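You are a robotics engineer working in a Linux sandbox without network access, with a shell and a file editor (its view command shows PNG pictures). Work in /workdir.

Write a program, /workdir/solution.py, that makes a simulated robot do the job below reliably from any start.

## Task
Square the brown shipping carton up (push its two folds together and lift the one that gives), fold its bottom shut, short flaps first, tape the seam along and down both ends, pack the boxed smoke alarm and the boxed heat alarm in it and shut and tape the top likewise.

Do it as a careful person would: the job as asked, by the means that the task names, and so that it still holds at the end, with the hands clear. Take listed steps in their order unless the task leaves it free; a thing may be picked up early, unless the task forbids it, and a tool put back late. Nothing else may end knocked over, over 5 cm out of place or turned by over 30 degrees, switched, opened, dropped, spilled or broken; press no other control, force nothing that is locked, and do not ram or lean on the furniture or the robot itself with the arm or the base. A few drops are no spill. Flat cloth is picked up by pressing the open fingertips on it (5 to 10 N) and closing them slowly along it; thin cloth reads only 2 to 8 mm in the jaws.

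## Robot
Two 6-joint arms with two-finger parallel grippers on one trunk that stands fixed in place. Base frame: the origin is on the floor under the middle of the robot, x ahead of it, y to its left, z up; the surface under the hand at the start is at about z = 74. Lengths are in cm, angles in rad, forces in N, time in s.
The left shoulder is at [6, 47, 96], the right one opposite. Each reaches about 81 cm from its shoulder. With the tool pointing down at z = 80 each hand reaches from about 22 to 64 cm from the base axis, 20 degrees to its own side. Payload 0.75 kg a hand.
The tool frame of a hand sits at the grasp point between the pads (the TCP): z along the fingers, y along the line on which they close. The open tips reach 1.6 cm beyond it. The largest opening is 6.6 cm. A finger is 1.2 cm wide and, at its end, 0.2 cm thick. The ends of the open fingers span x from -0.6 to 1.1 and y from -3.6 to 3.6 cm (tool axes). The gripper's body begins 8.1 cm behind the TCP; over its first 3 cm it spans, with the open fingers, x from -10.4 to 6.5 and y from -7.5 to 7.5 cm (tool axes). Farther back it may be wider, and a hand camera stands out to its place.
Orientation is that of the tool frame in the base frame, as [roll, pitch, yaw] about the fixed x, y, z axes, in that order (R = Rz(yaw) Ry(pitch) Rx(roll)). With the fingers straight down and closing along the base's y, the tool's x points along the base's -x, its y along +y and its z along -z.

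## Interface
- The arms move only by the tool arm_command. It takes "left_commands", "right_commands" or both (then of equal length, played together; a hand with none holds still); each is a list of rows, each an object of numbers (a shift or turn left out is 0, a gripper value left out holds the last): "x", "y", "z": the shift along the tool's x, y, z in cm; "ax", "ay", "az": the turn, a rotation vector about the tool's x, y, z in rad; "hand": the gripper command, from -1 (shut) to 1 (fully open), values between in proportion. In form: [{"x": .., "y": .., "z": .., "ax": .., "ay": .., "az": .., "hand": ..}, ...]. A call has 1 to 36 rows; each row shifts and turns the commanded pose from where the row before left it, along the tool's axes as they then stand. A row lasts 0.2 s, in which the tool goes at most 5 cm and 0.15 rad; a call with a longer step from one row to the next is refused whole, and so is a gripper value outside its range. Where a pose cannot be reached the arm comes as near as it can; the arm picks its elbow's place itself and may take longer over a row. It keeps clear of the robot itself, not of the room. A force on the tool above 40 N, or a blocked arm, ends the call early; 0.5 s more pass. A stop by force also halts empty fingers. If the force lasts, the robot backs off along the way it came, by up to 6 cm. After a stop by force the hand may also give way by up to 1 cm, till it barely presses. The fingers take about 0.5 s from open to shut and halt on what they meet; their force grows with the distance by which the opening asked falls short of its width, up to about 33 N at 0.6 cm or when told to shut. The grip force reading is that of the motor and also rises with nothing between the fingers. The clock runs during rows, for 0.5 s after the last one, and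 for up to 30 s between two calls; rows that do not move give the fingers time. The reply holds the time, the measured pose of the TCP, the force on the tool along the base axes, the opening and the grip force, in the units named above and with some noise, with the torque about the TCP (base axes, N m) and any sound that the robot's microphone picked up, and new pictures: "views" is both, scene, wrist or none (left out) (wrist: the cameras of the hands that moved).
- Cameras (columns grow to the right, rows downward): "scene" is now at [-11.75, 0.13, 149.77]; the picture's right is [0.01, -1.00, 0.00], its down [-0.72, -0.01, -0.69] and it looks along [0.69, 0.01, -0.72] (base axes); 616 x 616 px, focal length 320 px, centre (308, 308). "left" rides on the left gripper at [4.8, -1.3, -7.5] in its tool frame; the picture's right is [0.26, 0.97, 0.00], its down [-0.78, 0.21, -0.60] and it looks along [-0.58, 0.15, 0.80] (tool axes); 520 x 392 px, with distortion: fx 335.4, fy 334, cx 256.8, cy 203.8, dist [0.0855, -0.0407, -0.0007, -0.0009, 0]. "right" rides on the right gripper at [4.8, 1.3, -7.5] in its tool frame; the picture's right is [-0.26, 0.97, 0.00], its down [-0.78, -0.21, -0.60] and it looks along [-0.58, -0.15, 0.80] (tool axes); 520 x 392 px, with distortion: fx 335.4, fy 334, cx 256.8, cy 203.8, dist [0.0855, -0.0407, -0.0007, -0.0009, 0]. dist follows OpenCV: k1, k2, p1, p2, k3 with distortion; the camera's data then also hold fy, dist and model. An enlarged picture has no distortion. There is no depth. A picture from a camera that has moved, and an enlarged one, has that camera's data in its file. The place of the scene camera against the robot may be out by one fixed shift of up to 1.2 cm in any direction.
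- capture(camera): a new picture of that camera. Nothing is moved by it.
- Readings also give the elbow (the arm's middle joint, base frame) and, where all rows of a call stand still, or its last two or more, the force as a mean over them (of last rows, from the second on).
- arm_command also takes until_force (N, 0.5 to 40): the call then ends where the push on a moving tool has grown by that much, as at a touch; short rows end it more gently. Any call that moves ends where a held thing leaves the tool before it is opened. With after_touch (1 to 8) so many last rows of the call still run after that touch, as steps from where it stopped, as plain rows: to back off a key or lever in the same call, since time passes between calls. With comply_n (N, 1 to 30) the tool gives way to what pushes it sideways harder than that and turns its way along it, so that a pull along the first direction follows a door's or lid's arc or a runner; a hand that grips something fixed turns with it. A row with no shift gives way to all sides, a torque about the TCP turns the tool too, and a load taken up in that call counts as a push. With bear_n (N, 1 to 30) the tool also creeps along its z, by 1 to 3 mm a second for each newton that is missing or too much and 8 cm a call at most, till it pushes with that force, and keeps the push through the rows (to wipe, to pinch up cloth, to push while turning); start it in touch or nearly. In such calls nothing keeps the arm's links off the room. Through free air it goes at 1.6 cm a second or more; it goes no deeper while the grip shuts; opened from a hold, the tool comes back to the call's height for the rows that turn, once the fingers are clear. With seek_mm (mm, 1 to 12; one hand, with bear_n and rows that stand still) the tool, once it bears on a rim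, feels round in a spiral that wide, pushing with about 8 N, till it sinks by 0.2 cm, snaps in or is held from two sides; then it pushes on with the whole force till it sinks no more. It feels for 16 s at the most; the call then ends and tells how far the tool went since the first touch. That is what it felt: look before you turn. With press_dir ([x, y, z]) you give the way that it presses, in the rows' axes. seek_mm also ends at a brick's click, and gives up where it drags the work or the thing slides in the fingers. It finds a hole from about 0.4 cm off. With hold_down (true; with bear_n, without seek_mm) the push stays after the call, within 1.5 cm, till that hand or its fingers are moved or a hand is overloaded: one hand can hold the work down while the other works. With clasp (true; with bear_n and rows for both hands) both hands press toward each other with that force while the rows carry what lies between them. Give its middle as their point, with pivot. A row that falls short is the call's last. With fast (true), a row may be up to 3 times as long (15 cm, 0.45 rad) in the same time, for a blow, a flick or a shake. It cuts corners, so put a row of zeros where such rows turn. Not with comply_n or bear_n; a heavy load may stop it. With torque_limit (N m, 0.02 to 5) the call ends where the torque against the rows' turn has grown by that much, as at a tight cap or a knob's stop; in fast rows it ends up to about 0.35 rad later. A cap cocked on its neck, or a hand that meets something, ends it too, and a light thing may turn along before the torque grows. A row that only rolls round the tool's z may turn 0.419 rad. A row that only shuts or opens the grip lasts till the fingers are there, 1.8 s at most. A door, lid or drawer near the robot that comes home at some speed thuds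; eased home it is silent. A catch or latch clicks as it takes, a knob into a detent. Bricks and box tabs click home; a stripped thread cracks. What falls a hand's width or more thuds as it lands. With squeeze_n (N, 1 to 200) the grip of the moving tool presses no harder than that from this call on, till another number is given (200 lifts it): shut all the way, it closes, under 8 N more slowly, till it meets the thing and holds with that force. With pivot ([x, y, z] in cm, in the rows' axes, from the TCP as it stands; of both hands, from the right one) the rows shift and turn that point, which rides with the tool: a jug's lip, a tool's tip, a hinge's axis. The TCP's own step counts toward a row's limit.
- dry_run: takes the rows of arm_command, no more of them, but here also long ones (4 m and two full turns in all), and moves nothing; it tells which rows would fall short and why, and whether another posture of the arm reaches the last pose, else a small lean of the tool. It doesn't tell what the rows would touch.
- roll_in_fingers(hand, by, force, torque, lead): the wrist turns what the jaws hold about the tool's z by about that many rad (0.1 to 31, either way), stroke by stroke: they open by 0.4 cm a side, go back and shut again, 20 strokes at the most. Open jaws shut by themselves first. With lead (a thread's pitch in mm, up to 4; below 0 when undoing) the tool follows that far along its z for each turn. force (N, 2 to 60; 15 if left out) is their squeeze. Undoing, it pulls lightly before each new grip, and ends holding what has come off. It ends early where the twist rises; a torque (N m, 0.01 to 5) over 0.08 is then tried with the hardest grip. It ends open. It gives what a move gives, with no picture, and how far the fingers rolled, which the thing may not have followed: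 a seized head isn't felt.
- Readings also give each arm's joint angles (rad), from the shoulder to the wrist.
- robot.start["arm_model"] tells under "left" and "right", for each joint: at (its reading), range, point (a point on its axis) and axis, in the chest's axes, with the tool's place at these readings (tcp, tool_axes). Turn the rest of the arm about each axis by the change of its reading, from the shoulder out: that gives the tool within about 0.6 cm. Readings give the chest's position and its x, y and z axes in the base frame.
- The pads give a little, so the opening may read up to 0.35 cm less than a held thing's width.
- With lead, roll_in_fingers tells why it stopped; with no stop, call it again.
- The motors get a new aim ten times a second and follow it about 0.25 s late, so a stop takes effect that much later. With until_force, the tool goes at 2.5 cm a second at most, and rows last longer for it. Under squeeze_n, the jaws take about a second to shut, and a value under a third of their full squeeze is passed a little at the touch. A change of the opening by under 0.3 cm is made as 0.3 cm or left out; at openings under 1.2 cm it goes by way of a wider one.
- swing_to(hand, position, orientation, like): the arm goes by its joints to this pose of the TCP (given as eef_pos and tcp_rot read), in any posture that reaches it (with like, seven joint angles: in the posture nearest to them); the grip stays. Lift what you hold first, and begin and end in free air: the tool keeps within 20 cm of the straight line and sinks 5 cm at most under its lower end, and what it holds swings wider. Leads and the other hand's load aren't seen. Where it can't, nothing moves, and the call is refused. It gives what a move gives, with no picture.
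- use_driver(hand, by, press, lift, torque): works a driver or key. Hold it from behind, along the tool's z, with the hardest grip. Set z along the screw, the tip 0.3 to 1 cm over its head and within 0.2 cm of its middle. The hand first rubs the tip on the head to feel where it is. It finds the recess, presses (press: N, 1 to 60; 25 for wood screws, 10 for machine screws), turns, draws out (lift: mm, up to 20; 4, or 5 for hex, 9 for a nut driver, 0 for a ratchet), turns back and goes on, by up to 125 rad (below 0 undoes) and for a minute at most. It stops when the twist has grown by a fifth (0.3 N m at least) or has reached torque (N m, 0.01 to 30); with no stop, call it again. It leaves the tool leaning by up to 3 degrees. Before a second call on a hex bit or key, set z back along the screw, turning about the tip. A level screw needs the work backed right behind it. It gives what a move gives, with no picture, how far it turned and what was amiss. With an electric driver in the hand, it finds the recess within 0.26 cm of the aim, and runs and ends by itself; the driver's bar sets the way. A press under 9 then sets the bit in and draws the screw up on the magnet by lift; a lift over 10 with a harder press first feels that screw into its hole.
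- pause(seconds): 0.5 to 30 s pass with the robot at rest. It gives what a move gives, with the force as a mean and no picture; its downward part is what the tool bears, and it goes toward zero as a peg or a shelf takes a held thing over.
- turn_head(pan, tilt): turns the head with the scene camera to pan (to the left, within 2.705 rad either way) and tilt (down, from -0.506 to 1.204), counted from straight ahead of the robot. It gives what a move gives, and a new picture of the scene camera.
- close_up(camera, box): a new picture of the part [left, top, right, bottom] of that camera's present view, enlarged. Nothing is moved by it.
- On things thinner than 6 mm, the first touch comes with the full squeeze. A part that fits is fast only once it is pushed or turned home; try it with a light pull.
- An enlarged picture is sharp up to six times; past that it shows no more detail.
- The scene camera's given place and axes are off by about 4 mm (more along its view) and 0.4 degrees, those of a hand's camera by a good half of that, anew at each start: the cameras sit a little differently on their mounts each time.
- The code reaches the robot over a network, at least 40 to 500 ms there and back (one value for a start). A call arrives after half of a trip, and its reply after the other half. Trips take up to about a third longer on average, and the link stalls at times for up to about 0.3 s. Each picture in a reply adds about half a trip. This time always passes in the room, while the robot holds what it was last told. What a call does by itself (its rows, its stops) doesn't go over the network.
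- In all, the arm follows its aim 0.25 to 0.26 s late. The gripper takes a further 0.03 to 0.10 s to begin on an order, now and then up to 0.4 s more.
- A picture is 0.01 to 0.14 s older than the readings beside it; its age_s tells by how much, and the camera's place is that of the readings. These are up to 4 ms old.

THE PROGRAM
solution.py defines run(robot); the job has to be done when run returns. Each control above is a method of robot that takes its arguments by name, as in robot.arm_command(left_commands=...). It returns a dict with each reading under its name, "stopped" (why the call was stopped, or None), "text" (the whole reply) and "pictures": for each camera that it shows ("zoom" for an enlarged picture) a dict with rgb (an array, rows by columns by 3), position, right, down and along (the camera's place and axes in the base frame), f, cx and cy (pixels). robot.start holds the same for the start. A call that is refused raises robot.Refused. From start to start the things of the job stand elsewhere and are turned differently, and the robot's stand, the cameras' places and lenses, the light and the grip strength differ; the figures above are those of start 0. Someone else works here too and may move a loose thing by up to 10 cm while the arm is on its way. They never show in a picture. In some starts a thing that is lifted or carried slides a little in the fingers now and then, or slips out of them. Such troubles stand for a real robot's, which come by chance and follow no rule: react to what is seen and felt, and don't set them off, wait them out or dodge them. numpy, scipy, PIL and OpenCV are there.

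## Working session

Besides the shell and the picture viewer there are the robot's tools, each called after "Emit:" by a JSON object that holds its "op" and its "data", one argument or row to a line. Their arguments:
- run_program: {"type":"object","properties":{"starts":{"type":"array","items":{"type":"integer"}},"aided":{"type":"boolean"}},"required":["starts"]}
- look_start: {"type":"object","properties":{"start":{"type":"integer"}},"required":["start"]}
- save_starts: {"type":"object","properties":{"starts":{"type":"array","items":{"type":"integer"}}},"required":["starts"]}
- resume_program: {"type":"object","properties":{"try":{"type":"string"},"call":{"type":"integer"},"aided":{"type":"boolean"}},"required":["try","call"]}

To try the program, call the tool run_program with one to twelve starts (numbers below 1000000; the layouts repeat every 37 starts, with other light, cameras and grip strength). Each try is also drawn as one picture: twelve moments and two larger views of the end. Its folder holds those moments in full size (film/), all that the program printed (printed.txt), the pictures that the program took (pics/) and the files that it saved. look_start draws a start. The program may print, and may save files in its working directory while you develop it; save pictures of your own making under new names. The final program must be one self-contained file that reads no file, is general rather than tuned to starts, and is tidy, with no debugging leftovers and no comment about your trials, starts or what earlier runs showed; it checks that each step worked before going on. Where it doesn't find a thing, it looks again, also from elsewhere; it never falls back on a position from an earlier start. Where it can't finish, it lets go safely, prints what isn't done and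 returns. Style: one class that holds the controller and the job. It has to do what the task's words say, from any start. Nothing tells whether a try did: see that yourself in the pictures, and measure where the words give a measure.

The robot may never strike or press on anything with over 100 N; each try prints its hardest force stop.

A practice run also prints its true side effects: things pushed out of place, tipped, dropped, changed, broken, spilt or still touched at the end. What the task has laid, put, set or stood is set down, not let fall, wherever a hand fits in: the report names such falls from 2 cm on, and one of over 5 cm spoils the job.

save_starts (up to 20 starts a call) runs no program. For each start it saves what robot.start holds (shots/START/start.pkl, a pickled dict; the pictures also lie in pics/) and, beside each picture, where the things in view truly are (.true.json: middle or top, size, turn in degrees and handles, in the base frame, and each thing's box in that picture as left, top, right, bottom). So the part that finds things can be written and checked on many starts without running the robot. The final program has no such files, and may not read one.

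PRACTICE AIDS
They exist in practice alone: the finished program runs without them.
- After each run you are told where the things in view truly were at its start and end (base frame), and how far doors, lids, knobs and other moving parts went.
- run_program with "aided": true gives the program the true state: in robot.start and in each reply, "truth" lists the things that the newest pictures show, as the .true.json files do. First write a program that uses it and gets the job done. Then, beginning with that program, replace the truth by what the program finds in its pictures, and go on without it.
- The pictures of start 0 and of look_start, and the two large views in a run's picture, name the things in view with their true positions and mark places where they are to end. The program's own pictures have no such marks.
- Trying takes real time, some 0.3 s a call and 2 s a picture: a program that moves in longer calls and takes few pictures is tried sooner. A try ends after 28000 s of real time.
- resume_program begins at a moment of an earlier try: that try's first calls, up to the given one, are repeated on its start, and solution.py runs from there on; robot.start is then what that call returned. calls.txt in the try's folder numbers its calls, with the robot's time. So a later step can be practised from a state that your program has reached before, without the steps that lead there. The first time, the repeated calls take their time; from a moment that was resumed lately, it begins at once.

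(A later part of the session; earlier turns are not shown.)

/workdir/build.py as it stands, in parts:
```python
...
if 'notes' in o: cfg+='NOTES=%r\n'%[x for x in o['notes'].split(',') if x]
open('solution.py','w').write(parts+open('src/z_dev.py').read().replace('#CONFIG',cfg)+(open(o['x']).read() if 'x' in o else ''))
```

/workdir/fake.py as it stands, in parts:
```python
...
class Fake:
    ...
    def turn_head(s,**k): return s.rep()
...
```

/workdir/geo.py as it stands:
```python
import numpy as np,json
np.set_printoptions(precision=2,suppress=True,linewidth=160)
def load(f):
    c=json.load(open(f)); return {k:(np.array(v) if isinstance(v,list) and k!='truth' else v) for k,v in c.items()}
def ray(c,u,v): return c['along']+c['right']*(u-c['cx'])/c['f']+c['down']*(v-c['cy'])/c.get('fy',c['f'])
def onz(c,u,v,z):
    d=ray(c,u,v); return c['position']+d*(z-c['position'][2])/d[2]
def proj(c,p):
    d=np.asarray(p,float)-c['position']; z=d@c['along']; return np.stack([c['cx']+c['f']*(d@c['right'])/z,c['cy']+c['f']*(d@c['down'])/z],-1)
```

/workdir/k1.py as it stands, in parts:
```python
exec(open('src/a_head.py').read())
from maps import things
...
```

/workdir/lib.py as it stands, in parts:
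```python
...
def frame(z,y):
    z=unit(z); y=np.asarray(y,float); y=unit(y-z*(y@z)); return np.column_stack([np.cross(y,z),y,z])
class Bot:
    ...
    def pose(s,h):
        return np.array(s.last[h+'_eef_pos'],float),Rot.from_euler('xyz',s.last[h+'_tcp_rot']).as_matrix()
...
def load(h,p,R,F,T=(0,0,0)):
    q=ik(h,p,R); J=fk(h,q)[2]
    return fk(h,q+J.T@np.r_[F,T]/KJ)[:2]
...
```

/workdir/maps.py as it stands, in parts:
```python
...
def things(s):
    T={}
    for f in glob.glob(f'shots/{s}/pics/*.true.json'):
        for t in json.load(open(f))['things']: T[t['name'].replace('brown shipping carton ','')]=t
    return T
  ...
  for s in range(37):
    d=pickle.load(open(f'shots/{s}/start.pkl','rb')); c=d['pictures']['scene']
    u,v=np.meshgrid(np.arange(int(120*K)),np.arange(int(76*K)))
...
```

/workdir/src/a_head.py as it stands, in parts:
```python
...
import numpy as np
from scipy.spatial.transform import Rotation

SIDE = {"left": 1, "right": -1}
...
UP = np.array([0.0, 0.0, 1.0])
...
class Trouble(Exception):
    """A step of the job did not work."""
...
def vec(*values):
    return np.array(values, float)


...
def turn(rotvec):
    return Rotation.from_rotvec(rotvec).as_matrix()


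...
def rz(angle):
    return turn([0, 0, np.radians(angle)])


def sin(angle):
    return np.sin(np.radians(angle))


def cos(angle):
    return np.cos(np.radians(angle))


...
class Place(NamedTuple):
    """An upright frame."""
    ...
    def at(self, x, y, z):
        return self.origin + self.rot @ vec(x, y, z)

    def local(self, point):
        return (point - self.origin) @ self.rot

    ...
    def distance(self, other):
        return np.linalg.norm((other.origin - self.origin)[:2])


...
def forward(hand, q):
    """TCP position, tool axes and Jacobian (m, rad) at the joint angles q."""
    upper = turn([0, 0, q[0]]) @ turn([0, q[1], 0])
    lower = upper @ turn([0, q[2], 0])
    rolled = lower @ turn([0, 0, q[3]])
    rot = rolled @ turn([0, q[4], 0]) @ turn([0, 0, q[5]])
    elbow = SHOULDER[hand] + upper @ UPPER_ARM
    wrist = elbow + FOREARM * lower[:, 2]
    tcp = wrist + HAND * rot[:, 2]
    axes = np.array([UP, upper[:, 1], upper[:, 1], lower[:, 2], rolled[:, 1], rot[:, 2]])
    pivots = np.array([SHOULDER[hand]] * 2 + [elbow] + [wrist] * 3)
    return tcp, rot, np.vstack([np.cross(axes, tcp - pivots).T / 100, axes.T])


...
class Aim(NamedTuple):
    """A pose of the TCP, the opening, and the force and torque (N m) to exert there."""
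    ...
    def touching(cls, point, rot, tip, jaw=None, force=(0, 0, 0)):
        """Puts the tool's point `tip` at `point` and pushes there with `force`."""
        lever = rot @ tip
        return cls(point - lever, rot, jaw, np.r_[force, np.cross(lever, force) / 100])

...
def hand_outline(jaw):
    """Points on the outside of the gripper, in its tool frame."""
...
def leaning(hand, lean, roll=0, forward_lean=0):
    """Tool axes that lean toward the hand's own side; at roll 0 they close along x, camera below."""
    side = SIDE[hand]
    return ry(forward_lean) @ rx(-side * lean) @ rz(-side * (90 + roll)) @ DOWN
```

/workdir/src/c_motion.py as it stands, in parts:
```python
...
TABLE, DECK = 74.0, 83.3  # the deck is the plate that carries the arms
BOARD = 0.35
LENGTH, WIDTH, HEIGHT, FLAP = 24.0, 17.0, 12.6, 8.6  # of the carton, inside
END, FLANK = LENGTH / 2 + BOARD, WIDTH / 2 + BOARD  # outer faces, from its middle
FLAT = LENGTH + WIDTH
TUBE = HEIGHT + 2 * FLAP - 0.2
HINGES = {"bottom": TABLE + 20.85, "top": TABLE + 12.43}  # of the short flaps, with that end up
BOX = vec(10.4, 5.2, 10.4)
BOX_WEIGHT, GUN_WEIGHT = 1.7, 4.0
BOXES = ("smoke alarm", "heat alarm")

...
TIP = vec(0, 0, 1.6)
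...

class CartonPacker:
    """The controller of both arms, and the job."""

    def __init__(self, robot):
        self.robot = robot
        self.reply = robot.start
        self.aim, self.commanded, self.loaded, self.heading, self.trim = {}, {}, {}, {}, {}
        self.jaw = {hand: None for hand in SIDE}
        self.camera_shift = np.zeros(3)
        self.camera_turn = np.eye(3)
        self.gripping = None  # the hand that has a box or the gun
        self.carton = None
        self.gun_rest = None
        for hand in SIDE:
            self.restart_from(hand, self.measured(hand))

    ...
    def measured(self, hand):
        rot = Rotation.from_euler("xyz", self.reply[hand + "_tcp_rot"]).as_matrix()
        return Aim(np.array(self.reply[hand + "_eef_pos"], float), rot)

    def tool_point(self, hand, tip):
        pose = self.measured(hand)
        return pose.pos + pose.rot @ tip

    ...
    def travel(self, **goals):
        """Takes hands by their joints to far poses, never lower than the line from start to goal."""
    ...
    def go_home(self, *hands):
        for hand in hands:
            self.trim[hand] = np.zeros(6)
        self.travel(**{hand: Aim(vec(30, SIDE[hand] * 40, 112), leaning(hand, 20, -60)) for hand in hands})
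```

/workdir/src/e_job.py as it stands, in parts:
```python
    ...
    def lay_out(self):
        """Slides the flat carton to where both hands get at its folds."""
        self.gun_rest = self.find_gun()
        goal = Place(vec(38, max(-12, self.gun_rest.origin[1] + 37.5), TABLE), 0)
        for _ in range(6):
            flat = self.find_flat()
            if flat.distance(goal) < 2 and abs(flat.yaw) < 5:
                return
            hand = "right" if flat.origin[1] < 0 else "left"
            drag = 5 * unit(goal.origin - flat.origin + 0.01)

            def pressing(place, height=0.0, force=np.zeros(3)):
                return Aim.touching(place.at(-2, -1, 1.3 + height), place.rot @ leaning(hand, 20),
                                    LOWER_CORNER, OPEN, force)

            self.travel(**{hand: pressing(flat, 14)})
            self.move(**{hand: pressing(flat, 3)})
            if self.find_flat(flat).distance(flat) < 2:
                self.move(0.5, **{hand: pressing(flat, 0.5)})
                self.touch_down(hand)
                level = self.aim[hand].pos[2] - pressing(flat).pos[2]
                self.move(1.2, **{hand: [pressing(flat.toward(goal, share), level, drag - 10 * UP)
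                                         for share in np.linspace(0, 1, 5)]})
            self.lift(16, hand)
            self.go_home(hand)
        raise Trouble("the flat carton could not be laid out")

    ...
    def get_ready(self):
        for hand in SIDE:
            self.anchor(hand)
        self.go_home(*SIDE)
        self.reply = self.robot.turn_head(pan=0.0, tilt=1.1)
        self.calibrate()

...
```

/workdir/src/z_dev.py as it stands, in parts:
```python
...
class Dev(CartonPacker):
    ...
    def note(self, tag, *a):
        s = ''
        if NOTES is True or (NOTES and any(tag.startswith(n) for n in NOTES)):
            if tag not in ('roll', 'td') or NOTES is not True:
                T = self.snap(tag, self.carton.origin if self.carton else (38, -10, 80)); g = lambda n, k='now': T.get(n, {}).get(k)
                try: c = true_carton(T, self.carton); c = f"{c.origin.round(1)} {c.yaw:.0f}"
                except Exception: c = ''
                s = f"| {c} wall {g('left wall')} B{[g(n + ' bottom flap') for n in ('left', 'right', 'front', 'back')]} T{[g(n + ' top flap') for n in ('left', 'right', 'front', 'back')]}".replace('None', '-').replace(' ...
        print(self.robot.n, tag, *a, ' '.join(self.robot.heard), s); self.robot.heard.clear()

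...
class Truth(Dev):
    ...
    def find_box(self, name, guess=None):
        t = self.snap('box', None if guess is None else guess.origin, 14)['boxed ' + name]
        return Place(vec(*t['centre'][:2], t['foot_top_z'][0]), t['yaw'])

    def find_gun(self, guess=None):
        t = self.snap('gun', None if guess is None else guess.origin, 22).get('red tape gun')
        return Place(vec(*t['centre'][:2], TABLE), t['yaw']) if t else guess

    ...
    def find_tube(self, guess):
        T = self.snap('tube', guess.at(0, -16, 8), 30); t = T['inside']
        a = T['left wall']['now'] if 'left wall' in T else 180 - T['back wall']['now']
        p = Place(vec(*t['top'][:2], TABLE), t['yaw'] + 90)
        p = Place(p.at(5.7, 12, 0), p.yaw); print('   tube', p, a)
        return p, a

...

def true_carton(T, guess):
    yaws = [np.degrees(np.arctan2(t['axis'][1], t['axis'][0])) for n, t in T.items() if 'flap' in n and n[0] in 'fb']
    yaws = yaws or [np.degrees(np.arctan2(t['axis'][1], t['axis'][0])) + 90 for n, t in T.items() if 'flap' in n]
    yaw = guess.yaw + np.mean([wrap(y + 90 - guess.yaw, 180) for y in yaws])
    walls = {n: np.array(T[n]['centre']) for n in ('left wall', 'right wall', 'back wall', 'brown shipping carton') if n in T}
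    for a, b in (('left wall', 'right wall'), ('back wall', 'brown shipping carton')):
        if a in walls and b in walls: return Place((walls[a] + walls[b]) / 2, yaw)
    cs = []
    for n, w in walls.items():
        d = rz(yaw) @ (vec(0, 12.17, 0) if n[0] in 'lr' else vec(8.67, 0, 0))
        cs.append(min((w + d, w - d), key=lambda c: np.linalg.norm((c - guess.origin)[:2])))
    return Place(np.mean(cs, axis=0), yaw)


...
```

View /workdir/m.png

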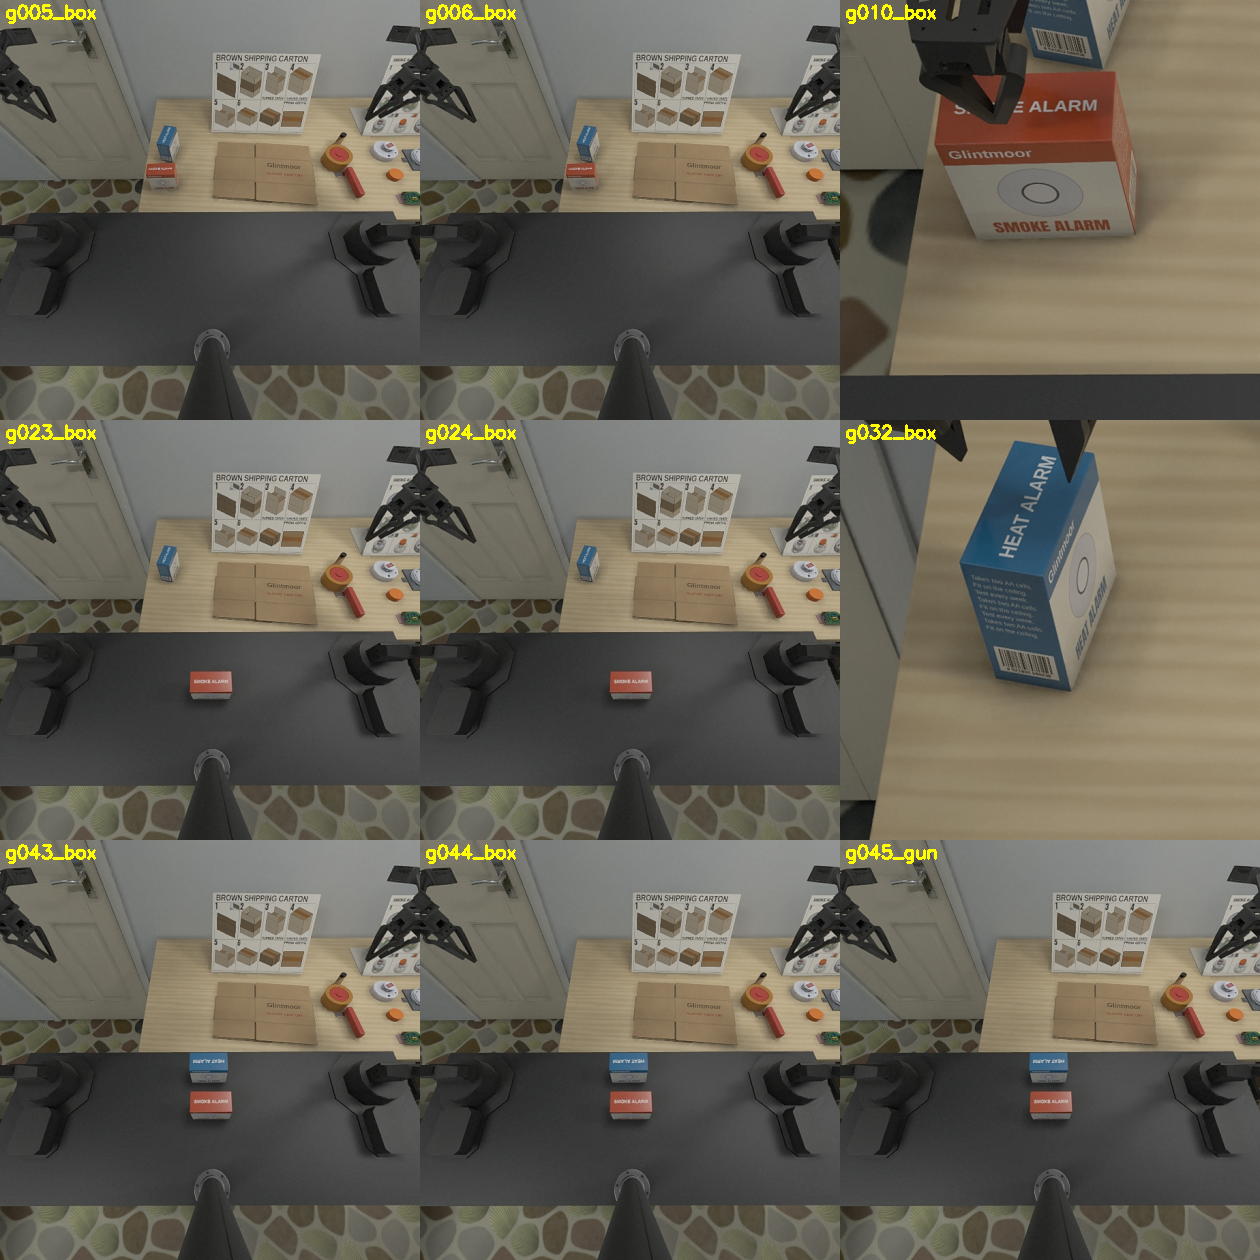

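```bash
cd /workdir && cat maps.py | head -20; cat > col.py <<'E'
import pickle,cv2,numpy as np
exec(open('src/a_head.py').read())
from maps import things
np.set_printoptions(precision=2,suppress=True,linewidth=160)
def proj(c,P):
    d=np.atleast_2d(P)-c['position']; z=d@c['along']; return np.c_[c['cx']+c['f']*(d@c['right'])/z,c['cy']+c['f']*(d@c['down'])/z]
def tint(rgb):
    l=np.log(rgb.astype(np.float32)+4); return np.stack([l[...,1],l[...,0]-l[...,1],l[...,1]-l[...,2]],-1)
R={}
for s in range(37):
    c=pickle.load(open(f'shots/{s}/start.pkl','rb'))['pictures']['scene']; T=things(s); t=tint(cv2.GaussianBlur(c['rgb'],(0,0),.8))
    def samp(P):
        uv=proj(c,np.array(P)).astype(int); ok=((uv>=0)&(uv<616)).all(1); return t[uv[ok,1],uv[ok,0]]
    a=samp([(x,y,74) for x in np.arange(28,54,.5) for y in np.arange(-60,10,.5)]); w=a[a[:,2]>np.percentile(a[:,2],20)]; w=w[(w[:,0]>np.percentile(w[:,0],65))]
    ref=np.median(w,0); R.setdefault('ref',[]).append(ref)
    i=T['inside']; p=Place(vec(*i['top'][:2],74),i['yaw']+90); p=Place(p.at(5.7,-8.5,0),p.yaw)
    v=samp([p.at(x,y,.8) for x in range(-12,5) for y in range(-18,19)])-ref; R.setdefault('card',[]).append(np.median(v,0)); R.setdefault('card sd',[]).append(np.subtract(*np.percentile(v,[84,16],axis=0))/2)
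    v=samp([p.at(x,y,0) for x in range(-8,12) for y in (-24,-23,-22.5,22.5,23,24)])-ref; R.setdefault('table',[]).append(np.median(v,0)); R.setdefault('table sd',[]).append(np.subtract(*np.percentile(v,[84,16],axis=0))/2)
    for n in('smoke','heat'):
        b=T.get(f'boxed {n} alarm')
        if b: q=Place(vec(*b['centre'][:2],84.4),b['yaw']); R.setdefault(n,[]).append(np.median(samp([q.at(x,y,0) for x in range(-4,5) for y in(-1.6,1.6)])-ref,0))
    g=T.get('red tape gun')
    if g:
        q=Place(vec(*g['centre'][:2],74),g['yaw']); R.setdefault('handle',[]).append(np.median(samp([q.at(x,-1.69,4.2) for x in range(-14,-3)])-ref,0))
        R.setdefault('roll',[]).append(np.median(samp([q.at(3.8+4.6*cos(a),.92+4.6*sin(a),5.3) for a in range(0,360,10)])-ref,0))
    v=samp([(x,y,83.3) for x in range(5,16) for y in range(-20,20)])
    if len(v): R.setdefault('deck',[]).append(np.median(v-ref,0))
for k,v in R.items(): print('%-9s'%k,*np.percentile(v,[0,10,50,90,100],axis=0))
E
python3 col.py
```

```text
import json,pickle,glob,numpy as np,cv2
from geo import *
def things(s):
    T={}
    for f in glob.glob(f'shots/{s}/pics/*.true.json'):
        for t in json.load(open(f))['things']: T[t['name'].replace('brown shipping carton ','')]=t
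    return T
if __name__=='__main__':
  ims=[]
  K=2.6
  for s in range(37):
    d=pickle.load(open(f'shots/{s}/start.pkl','rb')); c=d['pictures']['scene']
    u,v=np.meshgrid(np.arange(int(120*K)),np.arange(int(76*K)))
    P=np.stack([90-v/K,45-u/K,np.full(u.shape,74.)],-1)
    q=proj(c,P).astype(np.float32)
    im=cv2.remap(c['rgb'][:,:,::-1].copy(),q[...,0],q[...,1],cv2.INTER_LINEAR)
    im=(255*(im/255.)**0.7).astype(np.uint8)
    def px(x,y): return (int((45-y)*K),int((90-x)*K))
    T=things(s)
    for n in('boxed smoke alarm','boxed heat alarm'):
ref       [4.61 0.04 0.23] [4.69 0.11 0.24] [4.8  0.15 0.29] [4.94 0.2  0.34] [5.02 0.23 0.37]
card      [-0.41  0.01  0.01] [-0.32  0.01  0.02] [-0.21  0.07  0.05] [-0.14  0.09  0.06] [-0.07  0.09  0.07]
card sd   [0.05 0.01 0.01] [0.05 0.01 0.01] [0.1  0.01 0.01] [0.13 0.01 0.02] [0.16 0.02 0.03]
table     [-0.09 -0.08 -0.08] [-0.03 -0.07 -0.06] [ 0.12 -0.01 -0.01] [ 0.21 -0.   -0.01] [ 0.24  0.   -0.  ]
table sd  [0.06 0.01 0.01] [0.07 0.01 0.01] [0.11 0.01 0.01] [0.17 0.01 0.02] [0.22 0.04 0.07]
smoke     [-1.39  0.22 -0.12] [-0.98  0.43 -0.03] [-0.8   0.71  0.04] [-0.62  0.77  0.09] [-0.32  0.84  0.18]
heat      [-0.8  -0.88 -0.69] [-0.64 -0.87 -0.66] [-0.46 -0.71 -0.6 ] [-0.28 -0.41 -0.46] [-0.08 -0.17 -0.24]
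deck      [-1.19 -0.21 -0.33] [-1.12 -0.2  -0.32] [-0.97 -0.15 -0.29] [-0.84 -0.13 -0.27] [-0.8  -0.12 -0.27]
handle    [-1.36  0.03 -0.2 ] [-1.14  0.7  -0.18] [-0.86  0.79 -0.13] [-0.59  0.86 -0.04] [0.27 0.94 0.03]
roll      [-0.79  0.22  0.04] [-0.69  0.22  0.19] [-0.37  0.28  0.37] [-0.2   0.33  0.43] [-0.13  0.37  0.46]
```

```bash
cd /workdir && cat > col2.py <<'E'
import cv2,numpy as np,glob
def tint(rgb):
    l=np.log(rgb.astype(np.float32)+4); return np.stack([l[...,1],l[...,0]-l[...,1],l[...,1]-l[...,2]],-1)
fs=['057*/g051_flat','057*/g090_tube','057*/g102_tube','060*/g115_bottom_open','060*/g160_bottom_shut','062*/g386_end']
ims=[]
for f in fs:
    im=cv2.imread(glob.glob('runs/'+f+'.png')[0]); t=tint(cv2.GaussianBlur(im[:,:,::-1],(0,0),1))
    if not ims:
        a=t.reshape(-1,3); w=a[a[:,2]>.17]; w=w[w[:,1]<np.percentile(w[:,1],20)+.03]; ref=np.median(w,0); print(ref)
    w=(t-ref)[...,1]+.6*(t-ref)[...,2]
    m=cv2.applyColorMap(np.clip((w+.1)/.35*255,0,255).astype(np.uint8),cv2.COLORMAP_JET)
    ims+= [cv2.resize(x,(320,320),interpolation=cv2.INTER_AREA) for x in (im,m)]
cv2.imwrite('m.png',np.vstack([np.hstack(ims[i:i+4]) for i in range(0,len(ims),4)]))
E
python3 col2.py
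```

```text
[4.727388   0.12169695 0.2824049 ]
```

View /workdir/m.png

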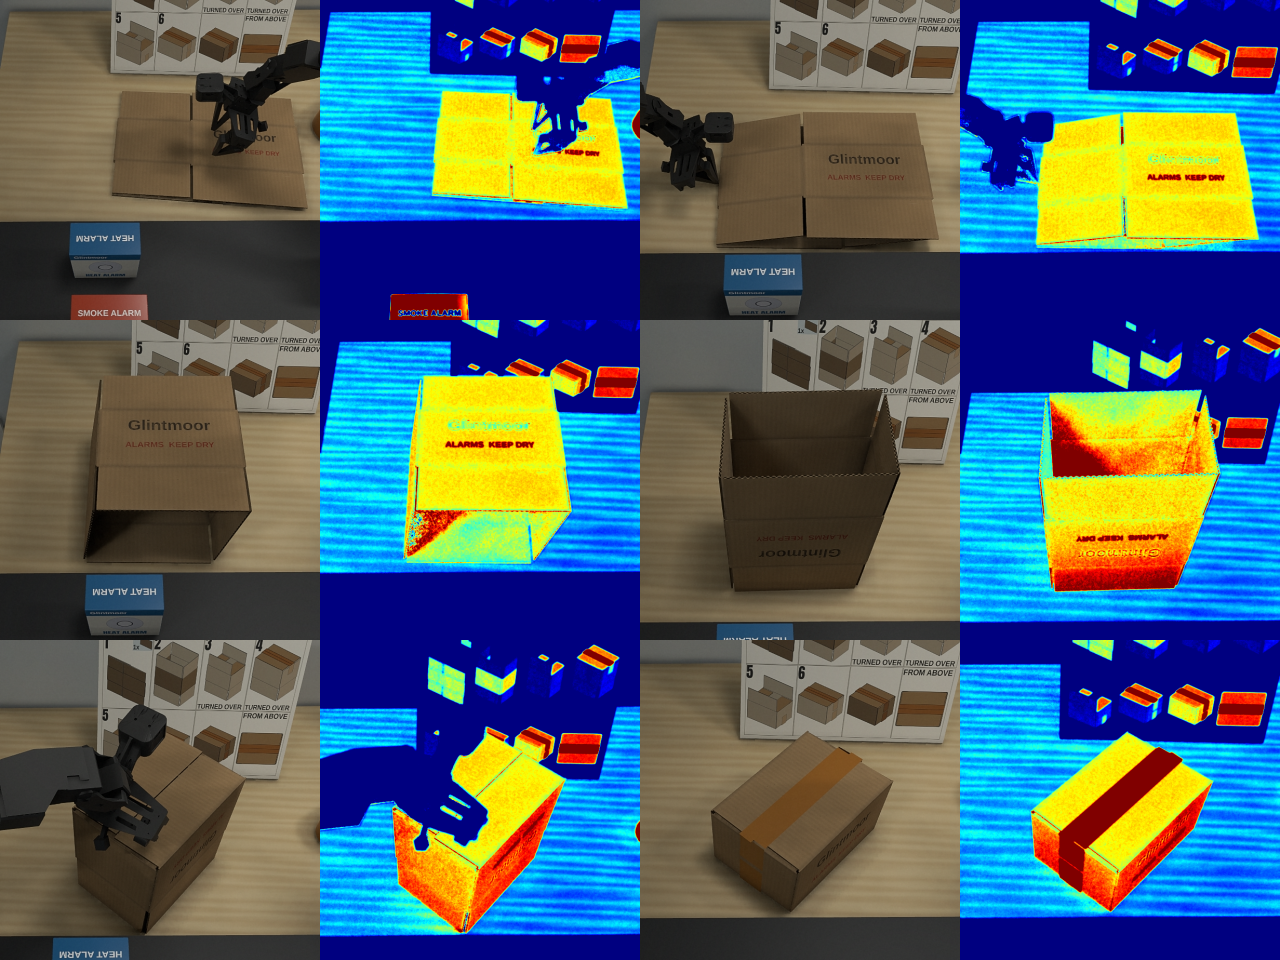

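```bash
cd /workdir && python3 - <<'E'
s=open('src/c_motion.py').read()
a=s.index("class CartonPacker:")
things=s[:a]; rest=s[a:]
open('src/c_motion.py','w').write("\n\n"+rest)
open('src/b_things.py','w').write("\n"+things.rstrip()+"\n")
E
sed -i 's/^from scipy.spatial.transform import Rotation/from scipy.optimize import least_squares, minimize\nfrom scipy.spatial.transform import Rotation/' src/a_head.py
cat > src/b_vision.py <<'E'


# ---------------------------------------------------------------------------- seeing
# A shape is a function of the camera's place in the thing's own frame. It gives, for each
# colour, the convex solids of that colour as sets of points.

def cuboid(xs, ys, zs):
    return np.array(list(product(xs, ys, zs)), float)


def box_shape(colour):
    x, y, z = BOX / vec(2, 2, 1)

    def shape(eye):
        sides = [cuboid([end], (-y, y), (0, z)) for end in (-x, x) if eye[0] / end > 1]
        return {colour: [cuboid((-x, x), (-y, y), (z - 2.2, z))] + sides}
    return shape


def gun_shape(eye):
    handle = [(x, -1.69 + 1.2 * cos(a), 2.9 + 1.8 * sin(a)) for x in (-15.35, -2.2) for a in range(0, 360, 30)]
    roll = [(3.8 + 5.35 * cos(a), 0.92 + 5.35 * sin(a), z) for z in (0.5, 5.3) for a in range(0, 360, 15)]
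    return {"red": [np.array(handle)], "roll": [np.array(roll)]}


def tube_shape(eye, angle=2.0):
    """The carton lying on a long wall, from its left fold, its short walls at that angle."""
    wall, out = WIDTH * vec(cos(angle), sin(angle)), BOARD * vec(-sin(angle), cos(angle))
    left, right, lift = vec(0, BOARD), vec(LENGTH, BOARD), vec(0, BOARD)
    section = [left - lift, right - lift, right - out, right + wall - out,
               right + wall + lift, left + wall + lift, left + wall + out, left + out]
    return {"card": [np.array([(x, -across, z) for across, z in section for x in (-TUBE / 2, TUBE / 2)])]}


def flat_shape(eye):
    return {"card": [tube_shape(eye)["card"][0] + vec(0, FLAT / 2, 0)]}


def carton_shape(hinges, shut):
    def shape(eye):
        walls = cuboid((-FLANK, FLANK), (-END, END), (TABLE - hinges, BOARD))
        flaps = cuboid((-FLANK, FLANK), (BOARD - END, END - BOARD), [1.5 * BOARD if shut else BOARD + FLAP])
        return {"card": [np.vstack([walls, flaps])]}
    return shape


def tints(rgb):
    """Brightness, redness and yellowness of each pixel; shadows change only the first."""
    red, green, blue = cv2.split(np.log(cv2.GaussianBlur(rgb.astype(np.float32), (0, 0), 0.9) + 4))
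    return np.dstack([green, red - green, green - blue])


class View:
    """A picture of the scene camera, whose place and axes are put right by `correction`."""

    def __init__(self, picture, correction, table_tint=np.zeros(3)):
        self.picture, self.tint = picture, tints(picture["rgb"]) - table_tint.astype(np.float32)
        self.correct(correction)
        light, red, yellow = cv2.split(self.tint)
        grey = np.clip(-5 * (red + yellow + 0.1), 0, 1) * (red > -0.35)
        dark = grey * np.clip(-4 * (light + 0.45), 0, 1)
        doubt = 1 - 0.6 * grey - 0.3 * dark  # grey may be the robot, in front of the thing

        def evidence(excess):
            excess = np.clip(excess, -1, 1)
            return np.where(excess < 0, excess * doubt, excess)

        is_red, is_tape = (red - 0.6 * yellow - 0.3) / 0.15, np.minimum(yellow - 0.22, red - 0.15) / 0.06
        self.evidence = {"card": evidence((red + 0.6 * yellow - 0.06) / 0.03), "red": evidence(is_red),
                         "blue": evidence((-red - 0.38) / 0.1), "tape": evidence(is_tape),
                         "roll": evidence(np.maximum(is_red, is_tape)), "dark": 2 * dark - 1}

    def correct(self, correction):
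        self.position = self.picture["position"] + correction[:3]
        self.axes = turn(correction[3:]) @ np.array([self.picture[axis] for axis in ("right", "down", "along")])

    def pixels(self, points):
        seen = (points - self.position) @ self.axes.T
        return self.picture["f"] * seen[..., :2] / seen[..., 2:] + vec(self.picture["cx"], self.picture["cy"])

    def scale(self, point):
        """Pixels to the centimetre at that point."""
        return self.picture["f"] / ((point - self.position) @ self.axes[2])

    def sample(self, layer, points):
        columns, rows = np.clip(self.pixels(points), 0, vec(*layer.shape[1::-1]) - 1).astype(int).T
        return layer[rows, columns]

    def mask(self, solids, corner, size):
        mask = np.zeros(size[::-1], np.uint8)
        for solid in solids:
            outline = cv2.convexHull(np.round(16 * (self.pixels(solid) - corner - 0.5)).astype(np.int32))
            cv2.fillConvexPoly(mask, outline, 1, shift=4)
        return mask

    def cover(self, shape, place, *form):
        """The evidence within a shape's outline, in square centimetres and as a share of it."""
        total, area, rot = 0.0, 1.0, place.rot
        for colour, solids in shape(place.local(self.position), *form).items():
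            layer, solids = self.evidence[colour], [place.origin + solid @ rot.T for solid in solids]
            pixels = self.pixels(np.vstack(solids))
            low = np.clip(pixels.min(axis=0).astype(int) - 1, 0, np.array(layer.shape[::-1]) - 1)
            high = np.clip(pixels.max(axis=0).astype(int) + 2, low + 1, layer.shape[::-1])
            mask = self.mask(solids, low, high - low)
            total += float((layer[low[1]:high[1], low[0]:high[0]] * mask).sum())
            area += cv2.countNonZero(mask)
        return total / self.scale(place.origin) ** 2, total / area

    def fit(self, shape, guess, *form):
        """The place near the guess and the form that cover the most evidence, and its share."""
        def posed(values):
            return (Place(guess.at(*values[:2], 0), guess.yaw + 4 * values[2]), *(form + 4 * values[3:]))

        values = np.zeros(3 + len(form))
        for size in (2, -0.6, 0.3):
            simplex = values + size * np.eye(len(values) + 1, len(values), -1)
            values = minimize(lambda values: -self.cover(shape, *posed(values))[0], values, method="Nelder-Mead",
                              options={"initial_simplex": simplex, "xatol": 0.03, "fatol": 0.3}).x
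        return (*posed(values), self.cover(shape, *posed(values))[1])

    def search(self, shape, spots, yaws):
        """The likeliest place of a shape whose first solid is over one of the spots."""
        colour, solids = next(iter(shape(UP).items()))
        middle = solids[0].mean(axis=0)
        layer = cv2.dilate(self.evidence[colour], np.ones((5, 5)))
        spots = spots[self.sample(layer, spots + middle[2] * UP) > 0.5]
        places = [Place(spot - rz(yaw) @ (middle * vec(1, 1, 0)), yaw) for spot in spots for yaw in yaws]
        places = sorted(places, key=lambda place: -self.cover(shape, place)[0])[:5]
        places = [self.fit(shape, place)[0] for place in places]
        return max(places, key=lambda place: self.cover(shape, place)[0], default=None)

    def fingertips(self, pose):
        """The pixel at which the tips of a hand's shut fingers are seen, and how clearly."""
        tip = pose.pos + pose.rot @ TIP
        radius, reach = (int(size * self.scale(tip)) for size in (1.6, 3))
        corner = self.pixels(tip).astype(int) - radius
        disc = cv2.circle(np.zeros((2 * radius + 1,) * 2, np.float32), (radius, radius), radius, 1, -1)
        fingers = self.mask([pose.pos + hand_outline(0)[:24] @ pose.rot.T], corner, disc.shape)
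        template = disc * (fingers - fingers[disc > 0].mean()).astype(np.float32)
        window = cv2.getRectSubPix(self.evidence["dark"], (2 * (radius + reach) + 1,) * 2,
                                   tuple(map(float, corner + radius)))
        _, match, _, found = cv2.minMaxLoc(cv2.matchTemplate(window, template, cv2.TM_CCORR))
        return self.pixels(tip) + found - reach, match / np.abs(template).sum()
E
cat > src/d_see.py <<'E'

    # ------------------------------------------------------------------------ looking

    def look(self, centre=None, size=0):
        """The scene, or so many centimetres all round a point of it."""
        if centre is None or self.overview is None:
            picture = self.robot.capture(camera="scene")["pictures"]["scene"]
            self.overview = View(picture, self.correction, self.table_tint)
        if centre is None:
            return self.overview
        limit = vec(*self.overview.tint.shape[1::-1])
        half = min(size * self.overview.scale(centre), limit.min() / 2)
        middle = np.clip(self.overview.pixels(centre), half, limit - half)
        box = np.r_[middle - half, middle + half].astype(int).tolist()
        return View(self.robot.close_up(camera="scene", box=box)["pictures"]["zoom"], self.correction, self.table_tint)

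    def face(self, pan=0.0, tilt=1.1):
        self.reply = self.robot.turn_head(pan=pan, tilt=tilt)
        self.overview = View(self.reply["pictures"]["scene"], self.correction, self.table_tint)

    def calibrate(self):
        """Learns the table's colour, and from the fingertips how the camera sits against the arms."""
        self.face()
        tint = self.overview.sample(self.overview.tint, cuboid(range(28, 54), range(-70, 10), [TABLE]))
        tint = tint[tint[:, 2] > 0.6 * np.percentile(tint[:, 2], 60)]
        self.table_tint = np.median(tint[tint[:, 1] < np.percentile(tint[:, 1], 20) + 0.03], axis=0)
        sightings = []
        for x, spread, z in ((33, 10, 104), (44, 14, 92), (28, 20, 91), (31, 7, 91)):
            middle = vec(x, -8, z)
            self.travel(**{hand: Aim.touching(middle + vec(0, side * spread, 0), leaning(hand, 45), TIP, 0)
                           for hand, side in SIDE.items()})
            view = self.look(middle, spread + 8)
            for hand in SIDE:
                pixel, match = view.fingertips(self.measured(hand))
                if match > 0.5:
                    sightings.append((view, self.tool_point(hand, TIP), pixel))
        self.go_home(*SIDE)
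        if len(sightings) < 4:
            raise Trouble("the fingertips were not seen")

        def errors(correction):
            for view, _, _ in sightings:
                view.correct(correction)
            misses = [(view.pixels(tip) - pixel) / view.scale(tip) / 0.2 for view, tip, pixel in sightings]
            return np.r_[np.ravel(misses), correction[:3] / 0.7, correction[3:] / 0.006]

        self.correction = least_squares(errors, np.zeros(6), loss="soft_l1", x_scale=[1] * 3 + [0.01] * 3).x
        self.note("calibrated", self.correction * np.repeat([1, 57.3], 3), 0.2 * errors(self.correction)[:-6])
        self.overview = None

    def find(self, name, shape, size, spots, yaws, guess=None):
        """Looks for a thing where it is expected, then all over, then with the head turned."""
        for gaze in ((), (), (0.35, 0.95), (-0.45, 0.95)):
            if gaze:
                self.face(*gaze)
            if guess is None:
                guess = self.look().search(shape, spots, yaws)
            place, share = None, 0
            if guess is not None:
                middle = np.vstack(sum(shape(UP).values(), [])).mean(axis=0)
                place, share = self.look(guess.at(*middle), size).fit(shape, guess)
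            if gaze:
                self.face()
            self.note("seen", name, share)
            if share > 0.45 and place.distance(guess) < size / 4:
                return place
            guess = None
        raise Trouble(f"the {name} was not found")

    def find_box(self, name, guess=None):
        spots = np.vstack([cuboid(range(-14, 18, 2), range(-24, 24, 2), [DECK]),
                           cuboid(range(20, 72, 2), range(-44, 42, 2), [TABLE])])
        return self.find(name, box_shape(BOXES[name]), 16, spots, range(0, 180, 30), guess)

    def find_gun(self, guess=None):
        spots = cuboid(range(20, 64, 2), range(-80, -28, 2), [TABLE])
        return self.find("tape gun", gun_shape, 22, spots, range(-180, 180, 20), guess)

    def find_flat(self, guess=None):
        spots = cuboid(range(24, 60, 4), range(-44, 16, 4), [TABLE])
        return self.find("flat carton", flat_shape, 32, spots, range(-45, 46, 15), guess)

    def find_tube(self, fold):
        """The left fold of the lying carton, and the angle of its short walls."""
        view = self.look(fold.at(0, -16, 6), 32)
        fits = [view.fit(tube_shape, fold, angle) for angle in (10, 45, 85)]
        fold, angle, share = max(fits, key=lambda fit: view.cover(tube_shape, *fit[:2])[0])
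        self.note("seen", "tube", share)
        return fold, angle

    def find_carton(self, end, shut):
        spots = cuboid(range(22, 60, 3), range(-36, 20, 3), [HINGES[end]])
        return self.find("carton", carton_shape(HINGES[end], shut), 28, spots,
                         self.carton.yaw + np.arange(-45, 46, 15), self.carton._replace(
                             origin=np.r_[self.carton.origin[:2], HINGES[end]]))
E
python3 - <<'E'
import re
s=open('/workdir/src/b_things.py').read()
s=s.replace('BOXES = ("smoke alarm", "heat alarm")','BOXES = {"smoke alarm": "red", "heat alarm": "blue"}')
open('/workdir/src/b_things.py','w').write(s)
s=open('/workdir/src/c_motion.py').read()
s=s.replace('''        self.camera_shift = np.zeros(3)
        self.camera_turn = np.eye(3)
''','''        self.correction = np.zeros(6)  # of the scene camera: a shift and a turn
        self.table_tint = np.zeros(3)
        self.overview = None
''')
open('/workdir/src/c_motion.py','w').write(s)
s=open('/workdir/src/e_job.py').read()
s=s.replace('''        self.reply = self.robot.turn_head(pan=0.0, tilt=1.1)
''','')
s='\n'+s.lstrip('\n')
open('/workdir/src/e_job.py','w').write(s)
E
cat > vt.py <<'E'
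# offline vision test on old snapshots
import json,glob,sys,time
exec(''.join(open(f).read() for f in sorted(glob.glob('src/[ab]_*.py'))))
np.set_printoptions(precision=2,suppress=True,linewidth=170)
exec(open('src/z_dev.py').read().split('def true_carton')[1].join(['def true_carton','']).split('def run')[0])
def load(f,ref=vec(4.73,.122,.282),corr=np.zeros(6)):
    f=glob.glob('runs/'+f+'.json')[0]; j=json.load(open(f)); p={k:(np.array(v) if isinstance(v,list) and k!='truth' else v) for k,v in j.items()}; p['rgb']=cv2.imread(f[:-4]+'png')[:,:,::-1]
    return View(p,corr,ref),{t['name'].replace('brown shipping carton ',''):t for t in j['truth'] or []}
def draw(v,shape,place,*form):
    im=(255*(v.picture['rgb'][:,:,::-1]/255.)**.7).astype(np.uint8).copy()
    for c,S in shape(place.local(v.position),*form).items():
        for s in S: cv2.polylines(im,[cv2.convexHull((16*(v.pixels(place.origin+s@place.rot.T)-.5)).astype(np.int32))],True,(0,255,0),1,cv2.LINE_AA,4)
    return im
def sheet(ims,cols=3,S=420):
    ims=[cv2.resize(i,(S,S),interpolation=cv2.INTER_AREA) for i in ims]
    while len(ims)%cols: ims.append(ims[0]*0)
    cv2.imwrite('m.png',np.vstack([np.hstack(ims[i:i+cols]) for i in range(0,len(ims),cols)]))
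if __name__=='__main__':
    ims=[]
    def rep(n,v,shape,g,*form):
        t=time.time(); r=v.fit(shape,Place(g.origin+vec(1.5,-2,0),g.yaw+6),*form); print(n,r[0].origin-g.origin,round(r[0].yaw-g.yaw,1),np.array(r[1:]),'%.2fs'%(time.time()-t)); ims.append(draw(v,shape,*r[:-1]))
    for f in('057*/g051_flat','057*/g067_flat'):
        v,T=load(f); t=T['inside']; p=Place(vec(*t['top'][:2],TABLE),t['yaw']+90); rep(f,v,flat_shape,Place(p.at(5.7,-8.5,0),p.yaw))
    for f in('057*/g090_tube','057*/g102_tube'):
        v,T=load(f); t=T['inside']; p=Place(vec(*t['top'][:2],TABLE),t['yaw']+90); a=T['left wall']['now'] if 'left wall' in T else 180-T['back wall']['now']; print(a); rep(f,v,tube_shape,Place(p.at(5.7,12,0),p.yaw),a+7)
    for f,e,sh,y in(('060*/g115_bottom_open','bottom',0,0),('060*/g153_bottom_shut','bottom',1,0),('060*/g160_bottom_shut','bottom',1,50),('062*/g386_end','top',1,50),('062*/g289_top_open','top',0,0)):
        v,T=load(f); p=true_carton(T,Place(vec(38,-8,90),y)); rep(f,v,carton_shape(HINGES[e],sh),Place(np.r_[p.origin[:2],HINGES[e]],p.yaw))
    v,T=load('060*/g169_gun'); t=T['red tape gun']; rep('gun',v,gun_shape,Place(vec(*t['centre'][:2],TABLE),t['yaw']))
    for f in glob.glob('runs/061*/g*box.json'):
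        v,T=load(f[5:-5])
        if v.picture['f']>400:
            n=min(BOXES,key=lambda n:np.linalg.norm(v.pixels(np.array(T['boxed '+n]['centre']))-308)); t=T['boxed '+n]; rep(n,v,box_shape(BOXES[n]),Place(vec(*t['centre'][:2],t['foot_top_z'][0]),t['yaw']))
    sheet(ims,4,320)
E
python3 vt.py
```

```text
057*/g051_flat [ 0.88 -0.72  0.  ] -0.7 [0.8] 0.04s
057*/g067_flat [ 0.59 -0.55  0.  ] 0.5 [0.96] 0.03s
13.1
057*/g090_tube [ 0.88 -0.54  0.  ] -0.2 [12.86  0.94] 0.04s
79.7
057*/g102_tube [ 0.98 -0.45  0.  ] 0.1 [79.62  0.91] 0.04s
060*/g115_bottom_open [0.69 0.   0.  ] 0.4 [0.93] 0.03s
060*/g153_bottom_shut [ 0.56 -0.05  0.  ] 0.6 [0.87] 0.03s
060*/g160_bottom_shut [ 1.07 -0.75  0.  ] 1.5 [0.7] 0.03s
062*/g386_end [ 0.57 -0.43  0.  ] 0.3 [0.98] 0.02s
062*/g289_top_open [ 0.62 -0.89  0.  ] 0.5 [0.86] 0.03s
gun [ 0.96 -0.95  0.  ] 0.1 [0.92] 0.06s
heat alarm [0.5  2.01 0.  ] -0.1 [0.33] 0.02s
smoke alarm [ 0.36 -0.53  0.  ] -0.4 [0.22] 0.02s
```

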